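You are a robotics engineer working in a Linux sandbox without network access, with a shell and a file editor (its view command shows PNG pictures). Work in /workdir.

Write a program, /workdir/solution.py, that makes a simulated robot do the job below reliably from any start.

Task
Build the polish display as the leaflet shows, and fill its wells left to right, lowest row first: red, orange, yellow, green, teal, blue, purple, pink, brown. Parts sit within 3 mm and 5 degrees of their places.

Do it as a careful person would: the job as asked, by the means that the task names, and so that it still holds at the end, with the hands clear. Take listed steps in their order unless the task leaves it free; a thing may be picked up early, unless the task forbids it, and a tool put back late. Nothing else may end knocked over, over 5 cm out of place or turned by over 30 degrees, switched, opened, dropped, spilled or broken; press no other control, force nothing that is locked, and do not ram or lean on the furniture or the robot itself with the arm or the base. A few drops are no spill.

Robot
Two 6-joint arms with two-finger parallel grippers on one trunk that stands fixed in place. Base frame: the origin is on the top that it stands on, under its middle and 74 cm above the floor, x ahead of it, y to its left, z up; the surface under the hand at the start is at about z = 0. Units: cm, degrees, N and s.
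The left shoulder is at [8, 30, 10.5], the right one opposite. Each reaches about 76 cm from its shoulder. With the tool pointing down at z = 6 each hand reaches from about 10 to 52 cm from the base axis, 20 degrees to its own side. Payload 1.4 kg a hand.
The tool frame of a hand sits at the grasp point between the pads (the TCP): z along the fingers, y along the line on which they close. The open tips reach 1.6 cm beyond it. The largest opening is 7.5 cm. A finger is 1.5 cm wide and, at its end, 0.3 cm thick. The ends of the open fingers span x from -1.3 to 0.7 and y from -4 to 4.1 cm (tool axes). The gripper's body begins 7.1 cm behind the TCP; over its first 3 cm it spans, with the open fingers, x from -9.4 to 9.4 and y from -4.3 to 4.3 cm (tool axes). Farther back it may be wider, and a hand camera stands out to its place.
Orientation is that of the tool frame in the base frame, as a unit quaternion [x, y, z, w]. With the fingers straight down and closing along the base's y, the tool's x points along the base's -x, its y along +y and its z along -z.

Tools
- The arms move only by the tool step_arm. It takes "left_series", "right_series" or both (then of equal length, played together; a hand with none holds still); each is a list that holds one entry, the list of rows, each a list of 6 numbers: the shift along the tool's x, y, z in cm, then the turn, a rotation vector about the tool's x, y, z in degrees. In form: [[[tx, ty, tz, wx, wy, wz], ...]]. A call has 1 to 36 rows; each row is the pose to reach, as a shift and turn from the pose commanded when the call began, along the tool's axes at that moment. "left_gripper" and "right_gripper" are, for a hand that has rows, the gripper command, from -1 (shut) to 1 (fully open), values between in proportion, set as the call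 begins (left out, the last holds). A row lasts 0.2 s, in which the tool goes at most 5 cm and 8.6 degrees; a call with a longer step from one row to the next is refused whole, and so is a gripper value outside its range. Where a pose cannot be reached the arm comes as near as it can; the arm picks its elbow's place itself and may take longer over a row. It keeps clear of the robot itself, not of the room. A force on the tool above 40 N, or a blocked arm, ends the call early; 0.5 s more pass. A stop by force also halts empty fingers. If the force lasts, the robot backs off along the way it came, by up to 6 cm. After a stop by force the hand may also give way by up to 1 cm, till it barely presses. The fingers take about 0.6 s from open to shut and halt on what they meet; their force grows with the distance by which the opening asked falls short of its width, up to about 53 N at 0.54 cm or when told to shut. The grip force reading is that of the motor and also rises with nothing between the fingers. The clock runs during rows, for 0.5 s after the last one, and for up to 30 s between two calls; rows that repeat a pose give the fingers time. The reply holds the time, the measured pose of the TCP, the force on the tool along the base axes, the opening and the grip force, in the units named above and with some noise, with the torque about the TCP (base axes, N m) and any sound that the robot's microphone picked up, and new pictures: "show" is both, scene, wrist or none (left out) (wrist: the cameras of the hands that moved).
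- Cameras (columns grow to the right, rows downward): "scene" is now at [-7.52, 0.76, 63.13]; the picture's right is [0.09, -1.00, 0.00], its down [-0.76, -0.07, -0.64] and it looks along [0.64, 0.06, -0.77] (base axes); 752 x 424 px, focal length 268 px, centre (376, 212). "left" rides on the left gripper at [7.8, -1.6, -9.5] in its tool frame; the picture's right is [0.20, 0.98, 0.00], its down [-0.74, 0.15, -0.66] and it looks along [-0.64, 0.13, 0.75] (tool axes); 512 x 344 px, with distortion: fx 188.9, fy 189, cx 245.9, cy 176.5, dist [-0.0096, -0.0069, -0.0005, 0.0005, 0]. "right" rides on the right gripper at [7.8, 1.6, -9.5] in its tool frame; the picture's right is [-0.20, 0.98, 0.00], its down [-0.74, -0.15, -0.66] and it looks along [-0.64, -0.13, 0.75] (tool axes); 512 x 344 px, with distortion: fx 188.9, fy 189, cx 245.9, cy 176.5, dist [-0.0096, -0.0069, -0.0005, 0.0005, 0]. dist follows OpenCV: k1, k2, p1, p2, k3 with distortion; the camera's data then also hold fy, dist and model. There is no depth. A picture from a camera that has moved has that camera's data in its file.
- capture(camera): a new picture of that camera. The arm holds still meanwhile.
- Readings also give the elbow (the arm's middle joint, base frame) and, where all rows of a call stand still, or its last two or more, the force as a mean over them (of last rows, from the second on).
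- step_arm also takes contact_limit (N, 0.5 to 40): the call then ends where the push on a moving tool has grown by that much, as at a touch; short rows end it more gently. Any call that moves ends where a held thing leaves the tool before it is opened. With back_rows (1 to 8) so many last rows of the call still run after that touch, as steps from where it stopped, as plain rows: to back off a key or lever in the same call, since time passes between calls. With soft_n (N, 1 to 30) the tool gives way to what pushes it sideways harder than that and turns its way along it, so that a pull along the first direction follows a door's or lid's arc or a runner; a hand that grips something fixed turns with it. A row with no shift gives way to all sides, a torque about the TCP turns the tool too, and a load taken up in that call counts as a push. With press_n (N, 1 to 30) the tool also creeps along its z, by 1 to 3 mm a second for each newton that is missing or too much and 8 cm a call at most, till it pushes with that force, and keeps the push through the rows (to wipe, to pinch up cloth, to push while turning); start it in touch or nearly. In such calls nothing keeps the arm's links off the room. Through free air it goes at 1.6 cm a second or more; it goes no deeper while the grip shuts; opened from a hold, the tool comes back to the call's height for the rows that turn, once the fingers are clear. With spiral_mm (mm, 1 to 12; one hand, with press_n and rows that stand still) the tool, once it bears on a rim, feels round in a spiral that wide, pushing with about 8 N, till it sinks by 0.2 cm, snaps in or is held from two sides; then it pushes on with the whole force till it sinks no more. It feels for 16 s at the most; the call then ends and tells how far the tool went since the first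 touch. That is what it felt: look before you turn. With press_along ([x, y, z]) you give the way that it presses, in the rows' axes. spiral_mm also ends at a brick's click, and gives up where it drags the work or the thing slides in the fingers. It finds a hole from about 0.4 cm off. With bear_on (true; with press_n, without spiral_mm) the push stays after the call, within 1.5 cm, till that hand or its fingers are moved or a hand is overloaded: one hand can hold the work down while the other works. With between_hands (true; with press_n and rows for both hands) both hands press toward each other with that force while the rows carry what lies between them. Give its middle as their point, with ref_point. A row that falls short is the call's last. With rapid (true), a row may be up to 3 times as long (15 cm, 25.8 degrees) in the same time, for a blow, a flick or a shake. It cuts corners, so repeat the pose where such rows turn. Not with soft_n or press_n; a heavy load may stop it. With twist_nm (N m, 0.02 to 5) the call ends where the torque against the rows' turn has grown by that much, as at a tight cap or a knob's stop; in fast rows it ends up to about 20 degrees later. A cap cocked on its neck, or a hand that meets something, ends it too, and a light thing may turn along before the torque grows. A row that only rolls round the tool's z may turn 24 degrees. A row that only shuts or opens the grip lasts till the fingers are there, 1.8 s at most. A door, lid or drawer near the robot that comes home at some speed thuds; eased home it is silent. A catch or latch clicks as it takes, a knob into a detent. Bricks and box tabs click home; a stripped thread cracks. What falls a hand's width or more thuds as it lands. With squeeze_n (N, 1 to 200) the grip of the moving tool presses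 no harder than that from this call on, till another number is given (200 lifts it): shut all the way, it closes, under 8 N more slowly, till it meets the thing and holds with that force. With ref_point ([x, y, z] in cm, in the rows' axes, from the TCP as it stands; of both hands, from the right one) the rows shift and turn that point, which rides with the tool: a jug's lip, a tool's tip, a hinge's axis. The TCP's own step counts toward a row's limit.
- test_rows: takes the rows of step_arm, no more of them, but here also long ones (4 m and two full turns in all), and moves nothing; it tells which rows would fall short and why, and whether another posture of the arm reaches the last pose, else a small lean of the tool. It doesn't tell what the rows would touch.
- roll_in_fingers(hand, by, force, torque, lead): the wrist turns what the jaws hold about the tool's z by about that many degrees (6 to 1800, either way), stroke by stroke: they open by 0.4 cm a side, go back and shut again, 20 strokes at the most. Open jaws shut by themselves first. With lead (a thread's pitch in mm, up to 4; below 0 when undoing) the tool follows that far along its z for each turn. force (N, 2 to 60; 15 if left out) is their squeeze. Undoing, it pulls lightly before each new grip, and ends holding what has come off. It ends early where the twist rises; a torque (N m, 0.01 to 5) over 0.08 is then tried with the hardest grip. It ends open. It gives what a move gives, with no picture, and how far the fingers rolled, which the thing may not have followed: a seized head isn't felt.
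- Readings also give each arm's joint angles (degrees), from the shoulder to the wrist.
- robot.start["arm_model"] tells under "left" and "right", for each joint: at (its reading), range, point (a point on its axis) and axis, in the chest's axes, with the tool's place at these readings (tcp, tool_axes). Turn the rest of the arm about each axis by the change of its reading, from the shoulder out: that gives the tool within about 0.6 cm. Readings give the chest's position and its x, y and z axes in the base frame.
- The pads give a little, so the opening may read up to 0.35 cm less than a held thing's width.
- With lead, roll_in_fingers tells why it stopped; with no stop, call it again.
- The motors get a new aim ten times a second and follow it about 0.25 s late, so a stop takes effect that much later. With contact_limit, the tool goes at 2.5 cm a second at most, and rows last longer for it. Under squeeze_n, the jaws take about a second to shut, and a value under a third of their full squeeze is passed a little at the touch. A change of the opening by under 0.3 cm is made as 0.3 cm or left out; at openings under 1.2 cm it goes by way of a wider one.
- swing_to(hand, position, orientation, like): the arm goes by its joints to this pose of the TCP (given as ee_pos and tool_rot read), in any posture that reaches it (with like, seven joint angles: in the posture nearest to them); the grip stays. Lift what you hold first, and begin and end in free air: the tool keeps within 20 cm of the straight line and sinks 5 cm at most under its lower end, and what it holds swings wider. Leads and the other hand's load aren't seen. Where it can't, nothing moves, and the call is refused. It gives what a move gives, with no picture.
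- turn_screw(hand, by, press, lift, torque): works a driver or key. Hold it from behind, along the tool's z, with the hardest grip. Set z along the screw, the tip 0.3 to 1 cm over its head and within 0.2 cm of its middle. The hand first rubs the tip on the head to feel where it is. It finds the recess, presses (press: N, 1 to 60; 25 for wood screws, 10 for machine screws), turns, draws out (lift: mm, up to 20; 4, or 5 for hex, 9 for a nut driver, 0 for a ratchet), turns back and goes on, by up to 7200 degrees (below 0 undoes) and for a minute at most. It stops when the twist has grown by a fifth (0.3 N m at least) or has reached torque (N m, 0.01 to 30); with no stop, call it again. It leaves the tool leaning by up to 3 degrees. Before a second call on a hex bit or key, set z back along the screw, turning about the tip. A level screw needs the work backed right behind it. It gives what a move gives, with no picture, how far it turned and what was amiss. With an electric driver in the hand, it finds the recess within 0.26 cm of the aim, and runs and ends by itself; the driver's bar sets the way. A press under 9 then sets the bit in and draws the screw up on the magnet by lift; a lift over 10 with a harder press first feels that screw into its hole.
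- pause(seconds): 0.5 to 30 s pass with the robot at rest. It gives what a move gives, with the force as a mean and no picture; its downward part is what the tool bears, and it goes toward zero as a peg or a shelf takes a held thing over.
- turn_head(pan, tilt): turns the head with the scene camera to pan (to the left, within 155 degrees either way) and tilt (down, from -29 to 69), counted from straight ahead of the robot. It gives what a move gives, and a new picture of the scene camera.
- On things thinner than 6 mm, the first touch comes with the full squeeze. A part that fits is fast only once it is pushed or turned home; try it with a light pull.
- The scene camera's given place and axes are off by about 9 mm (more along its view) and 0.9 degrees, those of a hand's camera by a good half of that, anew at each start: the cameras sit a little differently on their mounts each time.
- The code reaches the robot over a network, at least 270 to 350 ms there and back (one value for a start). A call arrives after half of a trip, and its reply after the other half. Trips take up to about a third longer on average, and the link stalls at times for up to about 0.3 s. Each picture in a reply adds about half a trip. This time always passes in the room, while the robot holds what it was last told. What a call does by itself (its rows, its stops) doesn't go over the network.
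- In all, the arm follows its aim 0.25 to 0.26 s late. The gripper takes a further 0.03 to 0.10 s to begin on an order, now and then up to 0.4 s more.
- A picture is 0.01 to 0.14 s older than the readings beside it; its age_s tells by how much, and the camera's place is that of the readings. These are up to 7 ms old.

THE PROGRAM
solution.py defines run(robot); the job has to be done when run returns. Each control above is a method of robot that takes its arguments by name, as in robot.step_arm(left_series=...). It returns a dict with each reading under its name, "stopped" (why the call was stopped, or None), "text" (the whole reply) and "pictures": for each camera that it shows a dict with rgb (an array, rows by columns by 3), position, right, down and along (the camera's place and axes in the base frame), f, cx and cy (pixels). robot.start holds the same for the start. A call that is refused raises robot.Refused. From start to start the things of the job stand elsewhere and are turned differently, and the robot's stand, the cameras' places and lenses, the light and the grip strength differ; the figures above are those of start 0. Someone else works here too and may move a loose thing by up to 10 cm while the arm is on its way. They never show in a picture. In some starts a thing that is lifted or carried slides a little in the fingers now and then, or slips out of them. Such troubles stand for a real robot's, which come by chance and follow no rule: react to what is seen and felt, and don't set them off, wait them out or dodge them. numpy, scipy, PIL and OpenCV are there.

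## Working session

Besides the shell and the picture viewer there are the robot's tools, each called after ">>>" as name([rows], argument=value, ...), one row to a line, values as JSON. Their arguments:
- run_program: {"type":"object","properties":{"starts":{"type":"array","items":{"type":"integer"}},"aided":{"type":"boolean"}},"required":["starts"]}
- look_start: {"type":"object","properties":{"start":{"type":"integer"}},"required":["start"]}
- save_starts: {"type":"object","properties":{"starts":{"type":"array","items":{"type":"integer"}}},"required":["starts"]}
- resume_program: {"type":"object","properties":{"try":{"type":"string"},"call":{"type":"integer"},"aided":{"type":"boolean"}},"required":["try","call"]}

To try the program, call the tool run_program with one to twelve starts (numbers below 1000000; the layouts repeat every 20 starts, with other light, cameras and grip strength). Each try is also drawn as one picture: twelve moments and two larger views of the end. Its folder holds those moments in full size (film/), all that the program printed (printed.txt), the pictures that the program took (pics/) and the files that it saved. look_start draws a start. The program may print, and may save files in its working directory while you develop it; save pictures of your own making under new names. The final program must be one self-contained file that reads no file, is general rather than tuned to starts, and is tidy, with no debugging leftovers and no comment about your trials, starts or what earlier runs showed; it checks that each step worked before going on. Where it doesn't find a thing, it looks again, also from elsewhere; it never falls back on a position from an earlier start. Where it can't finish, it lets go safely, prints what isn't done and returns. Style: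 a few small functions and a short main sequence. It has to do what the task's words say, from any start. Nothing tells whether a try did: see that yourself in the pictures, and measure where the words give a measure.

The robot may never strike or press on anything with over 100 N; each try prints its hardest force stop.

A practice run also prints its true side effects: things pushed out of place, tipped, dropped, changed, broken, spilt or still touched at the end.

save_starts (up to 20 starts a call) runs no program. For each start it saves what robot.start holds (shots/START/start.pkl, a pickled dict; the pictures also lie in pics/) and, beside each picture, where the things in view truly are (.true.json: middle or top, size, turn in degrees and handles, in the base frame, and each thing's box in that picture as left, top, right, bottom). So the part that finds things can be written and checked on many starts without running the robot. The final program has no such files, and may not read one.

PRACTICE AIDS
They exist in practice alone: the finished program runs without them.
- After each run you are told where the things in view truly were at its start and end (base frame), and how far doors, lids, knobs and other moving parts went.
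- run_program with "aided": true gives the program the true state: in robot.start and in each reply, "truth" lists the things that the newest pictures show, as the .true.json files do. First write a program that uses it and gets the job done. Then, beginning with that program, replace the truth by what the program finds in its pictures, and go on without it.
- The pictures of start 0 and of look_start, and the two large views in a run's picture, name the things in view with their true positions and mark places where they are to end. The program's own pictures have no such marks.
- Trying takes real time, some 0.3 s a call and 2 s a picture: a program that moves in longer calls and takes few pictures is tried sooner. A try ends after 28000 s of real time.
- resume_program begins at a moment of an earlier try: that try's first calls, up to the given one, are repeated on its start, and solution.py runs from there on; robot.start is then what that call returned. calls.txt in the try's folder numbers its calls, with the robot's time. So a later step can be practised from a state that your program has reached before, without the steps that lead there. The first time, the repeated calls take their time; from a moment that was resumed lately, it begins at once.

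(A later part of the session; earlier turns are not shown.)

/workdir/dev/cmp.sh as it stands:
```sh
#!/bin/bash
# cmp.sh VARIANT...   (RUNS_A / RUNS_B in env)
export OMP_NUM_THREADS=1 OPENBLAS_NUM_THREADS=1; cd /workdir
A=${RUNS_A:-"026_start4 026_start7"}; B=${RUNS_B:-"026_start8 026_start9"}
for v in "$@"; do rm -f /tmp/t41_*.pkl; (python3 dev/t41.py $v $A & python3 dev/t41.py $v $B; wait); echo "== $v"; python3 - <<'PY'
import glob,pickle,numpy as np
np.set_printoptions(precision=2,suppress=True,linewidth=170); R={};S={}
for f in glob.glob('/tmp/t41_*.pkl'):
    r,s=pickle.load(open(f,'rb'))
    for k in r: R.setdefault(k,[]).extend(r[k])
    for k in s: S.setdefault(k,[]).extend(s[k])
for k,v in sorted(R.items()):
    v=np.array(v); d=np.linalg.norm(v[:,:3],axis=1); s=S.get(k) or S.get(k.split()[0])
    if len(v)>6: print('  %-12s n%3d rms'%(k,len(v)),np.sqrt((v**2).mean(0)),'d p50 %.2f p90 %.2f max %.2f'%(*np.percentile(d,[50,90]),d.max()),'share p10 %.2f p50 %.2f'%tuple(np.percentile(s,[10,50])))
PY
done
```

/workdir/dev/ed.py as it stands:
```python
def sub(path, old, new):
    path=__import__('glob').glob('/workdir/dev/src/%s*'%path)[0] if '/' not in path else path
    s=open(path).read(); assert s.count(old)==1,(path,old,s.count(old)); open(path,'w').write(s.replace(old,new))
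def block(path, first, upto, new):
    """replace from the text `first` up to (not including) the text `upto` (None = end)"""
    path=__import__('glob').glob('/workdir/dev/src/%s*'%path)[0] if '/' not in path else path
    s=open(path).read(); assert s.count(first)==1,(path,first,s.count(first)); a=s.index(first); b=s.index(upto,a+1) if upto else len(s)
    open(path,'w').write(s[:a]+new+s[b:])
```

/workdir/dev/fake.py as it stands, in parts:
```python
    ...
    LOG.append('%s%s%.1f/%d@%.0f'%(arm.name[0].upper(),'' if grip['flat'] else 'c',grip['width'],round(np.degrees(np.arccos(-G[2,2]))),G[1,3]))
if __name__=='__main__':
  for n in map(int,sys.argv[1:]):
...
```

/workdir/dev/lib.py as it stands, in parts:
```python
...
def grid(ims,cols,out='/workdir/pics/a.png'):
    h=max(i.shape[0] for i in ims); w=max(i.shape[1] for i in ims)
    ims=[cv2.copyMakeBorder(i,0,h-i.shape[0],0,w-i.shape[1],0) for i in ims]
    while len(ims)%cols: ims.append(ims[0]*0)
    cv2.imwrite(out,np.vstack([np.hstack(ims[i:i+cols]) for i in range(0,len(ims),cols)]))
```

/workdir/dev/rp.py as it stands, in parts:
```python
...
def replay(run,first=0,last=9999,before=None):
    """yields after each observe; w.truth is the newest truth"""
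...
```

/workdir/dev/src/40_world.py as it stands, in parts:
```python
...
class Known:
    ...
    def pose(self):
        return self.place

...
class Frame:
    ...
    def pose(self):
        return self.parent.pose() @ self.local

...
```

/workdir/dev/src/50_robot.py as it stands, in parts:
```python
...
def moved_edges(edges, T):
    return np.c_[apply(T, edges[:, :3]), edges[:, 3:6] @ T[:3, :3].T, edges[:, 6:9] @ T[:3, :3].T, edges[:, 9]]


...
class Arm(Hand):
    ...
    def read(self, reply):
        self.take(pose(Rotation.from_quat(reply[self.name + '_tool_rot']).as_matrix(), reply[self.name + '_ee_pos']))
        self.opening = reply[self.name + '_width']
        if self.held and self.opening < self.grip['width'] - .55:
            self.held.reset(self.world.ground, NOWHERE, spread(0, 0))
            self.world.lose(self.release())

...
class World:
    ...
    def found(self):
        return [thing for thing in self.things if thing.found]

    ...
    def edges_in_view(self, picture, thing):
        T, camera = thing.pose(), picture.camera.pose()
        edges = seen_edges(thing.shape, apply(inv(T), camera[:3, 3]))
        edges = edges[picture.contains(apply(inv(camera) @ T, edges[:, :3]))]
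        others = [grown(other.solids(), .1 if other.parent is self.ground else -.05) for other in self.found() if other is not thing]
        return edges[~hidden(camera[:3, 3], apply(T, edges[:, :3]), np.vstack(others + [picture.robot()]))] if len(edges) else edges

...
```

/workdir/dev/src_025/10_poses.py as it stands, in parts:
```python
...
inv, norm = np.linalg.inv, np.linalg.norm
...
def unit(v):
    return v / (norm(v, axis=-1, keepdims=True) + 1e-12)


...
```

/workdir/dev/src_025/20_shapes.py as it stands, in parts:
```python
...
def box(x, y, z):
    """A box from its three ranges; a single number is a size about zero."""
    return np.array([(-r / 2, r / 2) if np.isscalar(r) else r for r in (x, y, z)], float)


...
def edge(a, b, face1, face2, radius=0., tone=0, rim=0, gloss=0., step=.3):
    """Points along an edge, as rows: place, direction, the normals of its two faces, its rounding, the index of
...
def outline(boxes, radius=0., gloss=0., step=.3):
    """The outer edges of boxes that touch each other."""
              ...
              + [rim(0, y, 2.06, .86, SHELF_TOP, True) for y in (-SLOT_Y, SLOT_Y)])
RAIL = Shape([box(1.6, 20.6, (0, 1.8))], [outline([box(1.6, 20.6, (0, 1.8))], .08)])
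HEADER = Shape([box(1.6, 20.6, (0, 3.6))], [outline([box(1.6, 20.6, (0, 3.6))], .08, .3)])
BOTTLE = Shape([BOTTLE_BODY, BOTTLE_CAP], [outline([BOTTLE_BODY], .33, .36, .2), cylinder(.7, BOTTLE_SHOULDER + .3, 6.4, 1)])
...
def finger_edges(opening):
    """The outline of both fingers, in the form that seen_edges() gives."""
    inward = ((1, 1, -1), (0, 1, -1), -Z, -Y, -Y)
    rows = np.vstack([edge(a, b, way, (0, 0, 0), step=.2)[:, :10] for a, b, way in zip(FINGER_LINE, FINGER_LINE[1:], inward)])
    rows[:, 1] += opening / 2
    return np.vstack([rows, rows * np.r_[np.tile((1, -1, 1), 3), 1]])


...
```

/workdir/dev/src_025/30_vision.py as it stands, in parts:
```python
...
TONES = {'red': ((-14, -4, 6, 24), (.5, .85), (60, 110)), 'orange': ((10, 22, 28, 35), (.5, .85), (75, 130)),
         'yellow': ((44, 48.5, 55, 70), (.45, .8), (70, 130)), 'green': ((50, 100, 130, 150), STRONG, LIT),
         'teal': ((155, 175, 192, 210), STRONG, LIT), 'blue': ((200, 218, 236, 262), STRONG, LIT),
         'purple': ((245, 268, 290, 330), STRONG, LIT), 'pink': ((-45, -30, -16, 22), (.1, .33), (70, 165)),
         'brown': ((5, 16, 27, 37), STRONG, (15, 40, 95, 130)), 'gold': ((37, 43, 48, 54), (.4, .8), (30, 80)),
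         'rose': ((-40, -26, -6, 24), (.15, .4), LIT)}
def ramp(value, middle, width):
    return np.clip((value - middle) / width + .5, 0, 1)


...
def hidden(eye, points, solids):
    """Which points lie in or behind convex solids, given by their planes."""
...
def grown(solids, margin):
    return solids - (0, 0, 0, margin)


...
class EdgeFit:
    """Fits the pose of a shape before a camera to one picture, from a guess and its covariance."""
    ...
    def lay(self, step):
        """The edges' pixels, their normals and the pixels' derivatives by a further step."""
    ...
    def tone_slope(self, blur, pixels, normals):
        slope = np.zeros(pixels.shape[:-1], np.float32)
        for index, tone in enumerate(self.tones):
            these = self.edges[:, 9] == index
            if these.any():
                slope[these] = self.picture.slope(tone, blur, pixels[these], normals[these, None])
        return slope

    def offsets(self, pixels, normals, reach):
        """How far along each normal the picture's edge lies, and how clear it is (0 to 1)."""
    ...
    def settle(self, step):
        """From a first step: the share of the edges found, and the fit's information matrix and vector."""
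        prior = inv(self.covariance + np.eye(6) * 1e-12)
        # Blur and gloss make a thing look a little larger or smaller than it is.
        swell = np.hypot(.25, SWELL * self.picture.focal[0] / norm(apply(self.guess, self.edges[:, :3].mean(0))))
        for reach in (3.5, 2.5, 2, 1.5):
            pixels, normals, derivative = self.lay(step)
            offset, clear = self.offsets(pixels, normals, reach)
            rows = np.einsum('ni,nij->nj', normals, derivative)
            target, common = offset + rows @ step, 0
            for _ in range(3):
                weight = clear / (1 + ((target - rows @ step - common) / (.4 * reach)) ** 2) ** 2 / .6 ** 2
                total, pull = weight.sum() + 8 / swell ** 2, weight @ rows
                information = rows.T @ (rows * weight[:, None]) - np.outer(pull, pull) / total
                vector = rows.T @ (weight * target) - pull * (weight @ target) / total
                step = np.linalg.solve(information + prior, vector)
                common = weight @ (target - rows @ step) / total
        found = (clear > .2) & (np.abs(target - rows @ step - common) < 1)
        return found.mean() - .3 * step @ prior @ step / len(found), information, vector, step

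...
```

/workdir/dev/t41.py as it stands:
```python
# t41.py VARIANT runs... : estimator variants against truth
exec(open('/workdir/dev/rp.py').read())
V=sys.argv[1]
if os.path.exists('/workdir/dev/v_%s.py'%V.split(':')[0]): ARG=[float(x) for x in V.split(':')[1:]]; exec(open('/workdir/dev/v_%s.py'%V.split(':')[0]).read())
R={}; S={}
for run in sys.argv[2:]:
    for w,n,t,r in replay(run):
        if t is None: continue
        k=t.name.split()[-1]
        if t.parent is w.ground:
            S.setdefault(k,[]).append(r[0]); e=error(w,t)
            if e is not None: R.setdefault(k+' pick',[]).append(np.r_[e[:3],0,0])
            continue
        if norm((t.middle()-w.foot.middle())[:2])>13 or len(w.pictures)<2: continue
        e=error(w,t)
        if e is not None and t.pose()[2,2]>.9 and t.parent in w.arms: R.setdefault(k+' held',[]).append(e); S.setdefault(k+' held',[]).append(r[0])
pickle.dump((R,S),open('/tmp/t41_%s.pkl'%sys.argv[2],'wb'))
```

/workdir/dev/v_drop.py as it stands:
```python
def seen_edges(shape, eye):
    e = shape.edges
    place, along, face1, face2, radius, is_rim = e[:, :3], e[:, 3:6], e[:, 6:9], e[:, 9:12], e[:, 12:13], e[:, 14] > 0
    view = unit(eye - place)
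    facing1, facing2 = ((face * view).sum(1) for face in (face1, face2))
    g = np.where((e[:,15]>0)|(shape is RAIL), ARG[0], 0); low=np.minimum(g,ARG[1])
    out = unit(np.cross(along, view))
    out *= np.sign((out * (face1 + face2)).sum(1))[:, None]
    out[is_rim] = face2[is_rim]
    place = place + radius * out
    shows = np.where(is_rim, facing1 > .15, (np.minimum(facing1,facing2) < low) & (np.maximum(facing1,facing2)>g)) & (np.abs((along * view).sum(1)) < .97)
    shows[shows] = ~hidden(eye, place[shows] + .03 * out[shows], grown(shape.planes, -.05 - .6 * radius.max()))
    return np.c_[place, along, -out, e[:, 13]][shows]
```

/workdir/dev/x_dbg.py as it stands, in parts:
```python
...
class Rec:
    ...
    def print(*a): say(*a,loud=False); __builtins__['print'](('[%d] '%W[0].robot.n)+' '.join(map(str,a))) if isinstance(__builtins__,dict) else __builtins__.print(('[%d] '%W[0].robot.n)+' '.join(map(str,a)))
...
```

```bash
cd /workdir && cat > dev/t42.py <<'EOF'
# gallery of target fits: t42.py VARIANT kindword maxshare step runs...
exec(open('/workdir/dev/rp.py').read())
V=sys.argv[1]
if os.path.exists('/workdir/dev/v_%s.py'%V.split(':')[0]): ARG=[float(x) for x in V.split(':')[1:]]; exec(open('/workdir/dev/v_%s.py'%V.split(':')[0]).read())
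def tile(w,p,t,label,S=260):
    edges=w.edges_in_view(p,t)
    if len(edges)<15: return None,1
    f=EdgeFit(p,edges,t.tones,inv(p.camera.pose())@t.pose(),None); px,nr,_=f.lay(np.zeros(6)); off,clear=f.offsets(px,nr,1.5); ok=(clear>.2)&(abs(off)<1.2)
    c=(px.min(0)+px.max(0))/2; r=np.ptp(px,axis=0).max()/2+8; k=S/(2*r)
    M=np.array([[-k,0,S/2+k*c[0]],[0,-k,S/2+k*c[1]]])
    im=cv2.warpAffine((255*(np.clip(p.rgb[...,::-1],0,255)/255.)**.75).astype(np.uint8),M,(S,S),flags=cv2.INTER_CUBIC)
    for q,o in zip(px@M[:,:2].T+M[:,2],ok): cv2.circle(im,tuple(int(v*16) for v in q),20,(0,255,0) if o else (0,0,255),-1,cv2.LINE_AA,4)
    cv2.putText(im,label+' %.2f'%ok.mean(),(3,14),0,.45,(255,0,255),1); return im,ok.mean()
if __name__=='__main__':
    ims=[]
    for run in sys.argv[5:]:
        last=-99
        for w,n,t,r in replay(run):
            if t is None or sys.argv[2] not in t.name or n-last<int(sys.argv[4]): continue
            for a,p in w.pictures.items():
                im,s=tile(w,p,t,'%s %d%s'%(run[9:],n,a.name[0]))
                if s<float(sys.argv[3]): ims.append(im); last=n
    print(len(ims)); grid([ims[i] for i in np.unique(np.linspace(0,len(ims)-1,24).astype(int))],6)
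EOF
OMP_NUM_THREADS=1 python3 dev/t42.py both:.4:.12 bottle .55 8 026_start7 026_start8 026_start9
```

```text
46
```

View /workdir/pics/a.png

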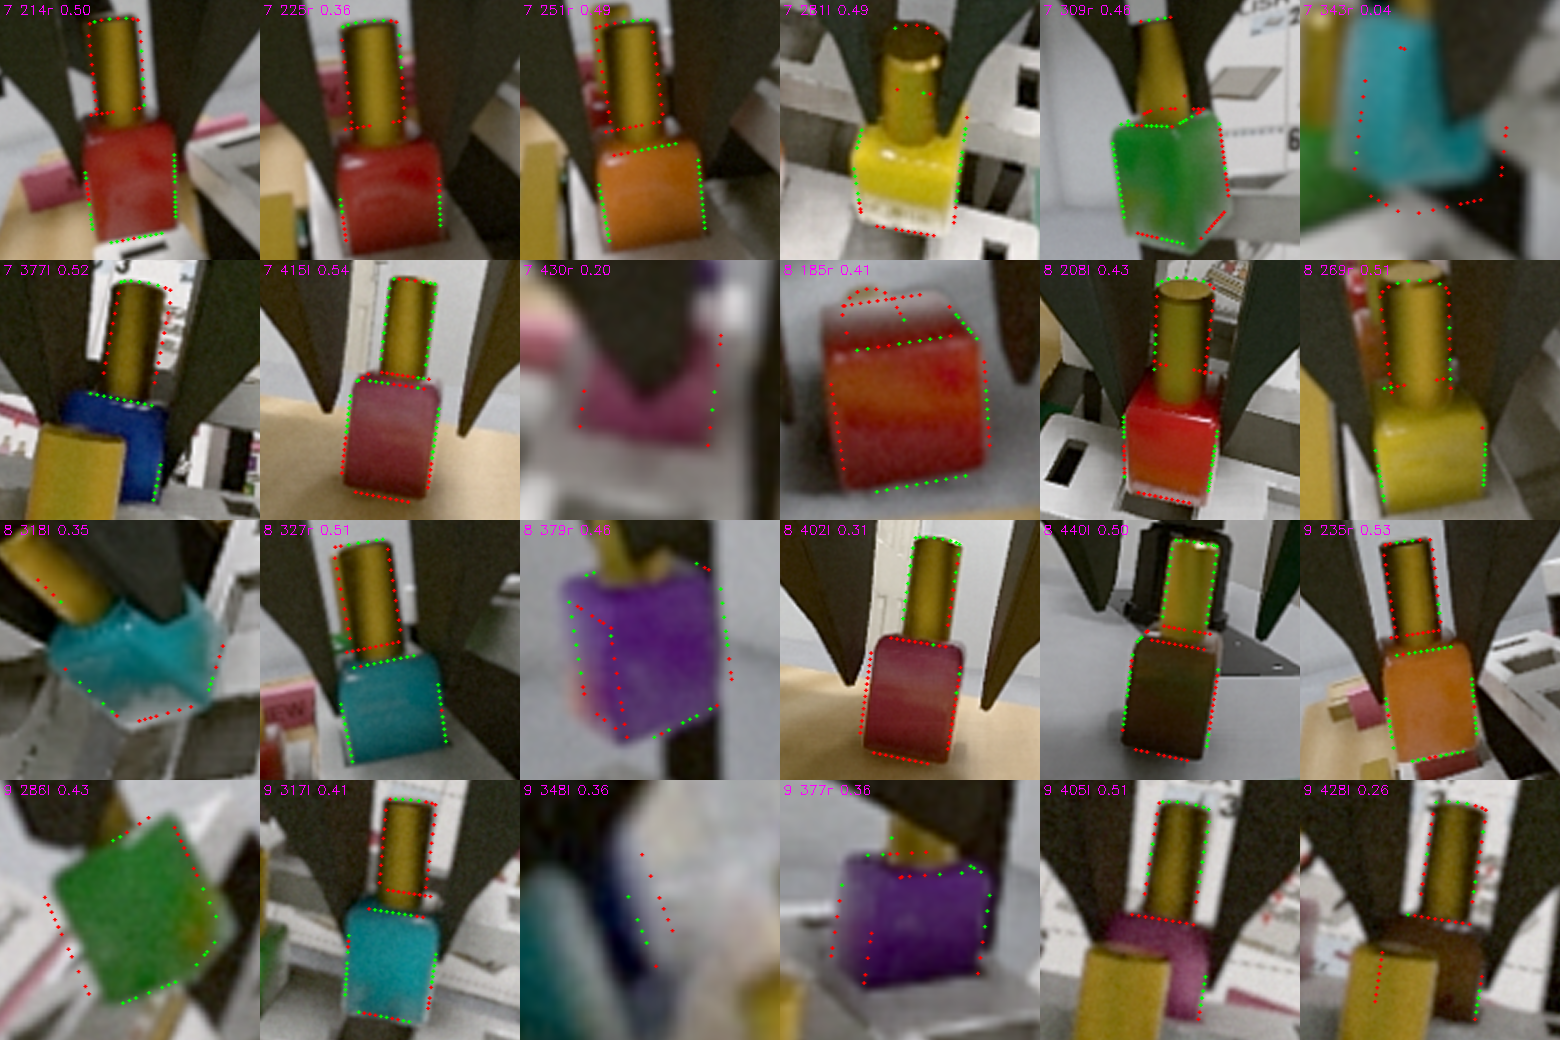

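```bash
cd /workdir && python3 - <<'EOF'
exec(open('/workdir/dev/ed.py').read())
block('30','def seen_edges','SWELL =','''def seen_edges(shape, eye):
    """The edge points of a shape that show from the eye: place, direction, way toward more of the tone, tone index,
    and how surely they show. A glossy face seen at a grazing angle may or may not keep its tone, so both its edges count."""
    e = shape.edges
    place, along, face1, face2, radius, is_rim = e[:, :3], e[:, 3:6], e[:, 6:9], e[:, 9:12], e[:, 12:13], e[:, 14] > 0
    view = unit(eye - place)
    facing = np.array([(face * view).sum(1) for face in (face1, face2)])
    (least, most), mirrors, unclear = np.sort(facing, 0), .12 * (e[:, 15] > 0), .4 * (e[:, 15] > 0)
    out = unit(np.cross(along, view))
    out *= np.sign((out * (face1 + face2)).sum(1))[:, None]
    out[is_rim] = face2[is_rim]
    place = place + radius * out
    shows = np.where(is_rim, facing[0] > .15, (least < 0) & (most > mirrors) | (least < unclear) & (most > unclear))
    shows &= np.abs((along * view).sum(1)) < .97
    shows[shows] = ~hidden(eye, place[shows] + .03 * out[shows], grown(shape.planes, -.05 - .5 * radius.min()))
    return np.c_[place, along, -out, e[:, 13], np.where(is_rim | (least < mirrors) & (most > unclear), 1, .3)][shows]


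''')
sub('30',"- .5 * radius.min()))","- .2 * (shape is BOTTLE)))")
sub('30',"        return found.mean() - .3 * step","        return found.sum() / np.maximum(found, self.edges[:, 10]).sum() - .3 * step")
sub('50',"edges[:, 6:9] @ T[:3, :3].T, edges[:, 9]]","edges[:, 6:9] @ T[:3, :3].T, edges[:, 9:]]")
sub('20',"edge(a, b, way, (0, 0, 0), step=.2)[:, :10]","edge(a, b, way, (0, 1, 0), step=.2)[:, :11]")
sub('20',"np.r_[np.tile((1, -1, 1), 3), 1]","np.r_[np.tile((1, -1, 1), 3), 1, 1]")
sub('20',"[outline([box(1.6, 20.6, (0, 1.8))], .08)]","[outline([box(1.6, 20.6, (0, 1.8))], .08, .1)]")
EOF
cat > dev/v_wide.py <<'EOF'
def _off(self, pixels, normals, reach):
    d = np.arange(-reach - 1, reach + 1.1, .5)
    line = pixels[:, None] + d[:, None] * normals[:, None]
    slope = self.tone_slope(.7, line, normals)
    if self.tones[0] in ('white', 'black'): strength=slope
    else:
        strength=norm(self.picture.slope(None, .7, line, normals[:, None]), axis=-1)
        wide=self.tone_slope(ARG[0], line+ARG[1]*normals[:,None], normals)
        slope=np.where((self.edges[:,9:10]==1)|(ARG[2]>0),np.maximum(slope,wide),slope)
    before, peak, after = strength[:, :-4], strength[:, 2:-2], strength[:, 4:]
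    is_peak = (peak >= strength[:, 1:-3]) & (peak > strength[:, 3:-1])
    clear = np.minimum(slope[:, 2:-2], peak * 2) * is_peak
    pick = np.arange(len(pixels)), (clear * np.exp(-.5 * (d[2:-2] / reach) ** 2)).argmax(1)
    fine = .5 * (before - after)[pick] / np.minimum((before - 2 * peak + after)[pick], -1e-6)
    return d[2:-2][pick[1]] + np.clip(fine, -.5, .5), ramp(clear[pick], .11, .14)
EdgeFit.offsets=_off
if len(ARG)>3: TONES['pink']=((-45, -30, -12, 22), (.1, .33), (40, 110))
EOF
dev/cmp.sh base wide:1.2:1.5:0 wide:1.2:1.5:1 wide:1.2:1.5:0:1 | grep -v "shelf\|panel pick\|rail pick"
```

```text
== base
  bottle held  n150 rms [0.11 0.08 0.07 1.38 1.5 ] d p50 0.12 p90 0.25 max 0.40 share p10 0.51 p50 0.65
  bottle pick  n144 rms [0.29 0.2  0.12 0.   0.  ] d p50 0.26 p90 0.53 max 1.38 share p10 0.44 p50 0.66
  panel held   n 38 rms [0.09 0.11 0.06 0.7  0.48] d p50 0.14 p90 0.21 max 0.22 share p10 0.68 p50 0.78
  rail held    n 16 rms [0.06 0.11 0.16 0.32 1.09] d p50 0.19 p90 0.28 max 0.37 share p10 0.52 p50 0.80
== wide:1.2:1.5:0
  bottle held  n150 rms [0.11 0.08 0.13 1.35 1.85] d p50 0.13 p90 0.24 max 0.75 share p10 0.58 p50 0.71
  bottle pick  n144 rms [0.34 0.15 0.11 0.   0.  ] d p50 0.25 p90 0.60 max 1.27 share p10 0.48 p50 0.68
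  panel held   n 38 rms [0.09 0.11 0.06 0.7  0.49] d p50 0.14 p90 0.21 max 0.22 share p10 0.68 p50 0.77
  rail held    n 16 rms [0.05 0.11 0.12 0.3  1.08] d p50 0.16 p90 0.22 max 0.33 share p10 0.55 p50 0.81
== wide:1.2:1.5:1
  bottle held  n150 rms [0.09 0.09 0.09 1.59 1.65] d p50 0.11 p90 0.23 max 0.77 share p10 0.57 p50 0.75
  bottle pick  n144 rms [0.29 0.25 0.15 0.   0.  ] d p50 0.27 p90 0.70 max 1.41 share p10 0.51 p50 0.73
  panel held   n 38 rms [0.09 0.11 0.06 0.7  0.44] d p50 0.14 p90 0.21 max 0.22 share p10 0.68 p50 0.77
  rail held    n 16 rms [0.06 0.13 0.15 0.33 1.11] d p50 0.21 p90 0.28 max 0.37 share p10 0.55 p50 0.81
== wide:1.2:1.5:0:1
  bottle held  n150 rms [0.09 0.09 0.06 1.48 1.82] d p50 0.12 p90 0.21 max 0.39 share p10 0.57 p50 0.72
  bottle pick  n144 rms [0.37 0.25 0.12 0.   0.  ] d p50 0.26 p90 0.78 max 1.64 share p10 0.53 p50 0.70
  panel held   n 38 rms [0.09 0.11 0.06 0.7  0.48] d p50 0.14 p90 0.21 max 0.23 share p10 0.67 p50 0.78
  rail held    n 16 rms [0.06 0.11 0.15 0.32 1.09] d p50 0.18 p90 0.28 max 0.36 share p10 0.53 p50 0.80
```

```bash
cd /workdir; wc -l dev/src/*
```

```text
  124 dev/src/10_poses.py
  150 dev/src/20_shapes.py
   95 dev/src/25_kinds.py
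  207 dev/src/30_vision.py
  204 dev/src/40_world.py
  229 dev/src/50_robot.py
  153 dev/src/60_plan.py
  127 dev/src/65_grips.py
  185 dev/src/70_skills.py
  180 dev/src/80_search.py
   63 dev/src/90_main.py
 1717 total
```

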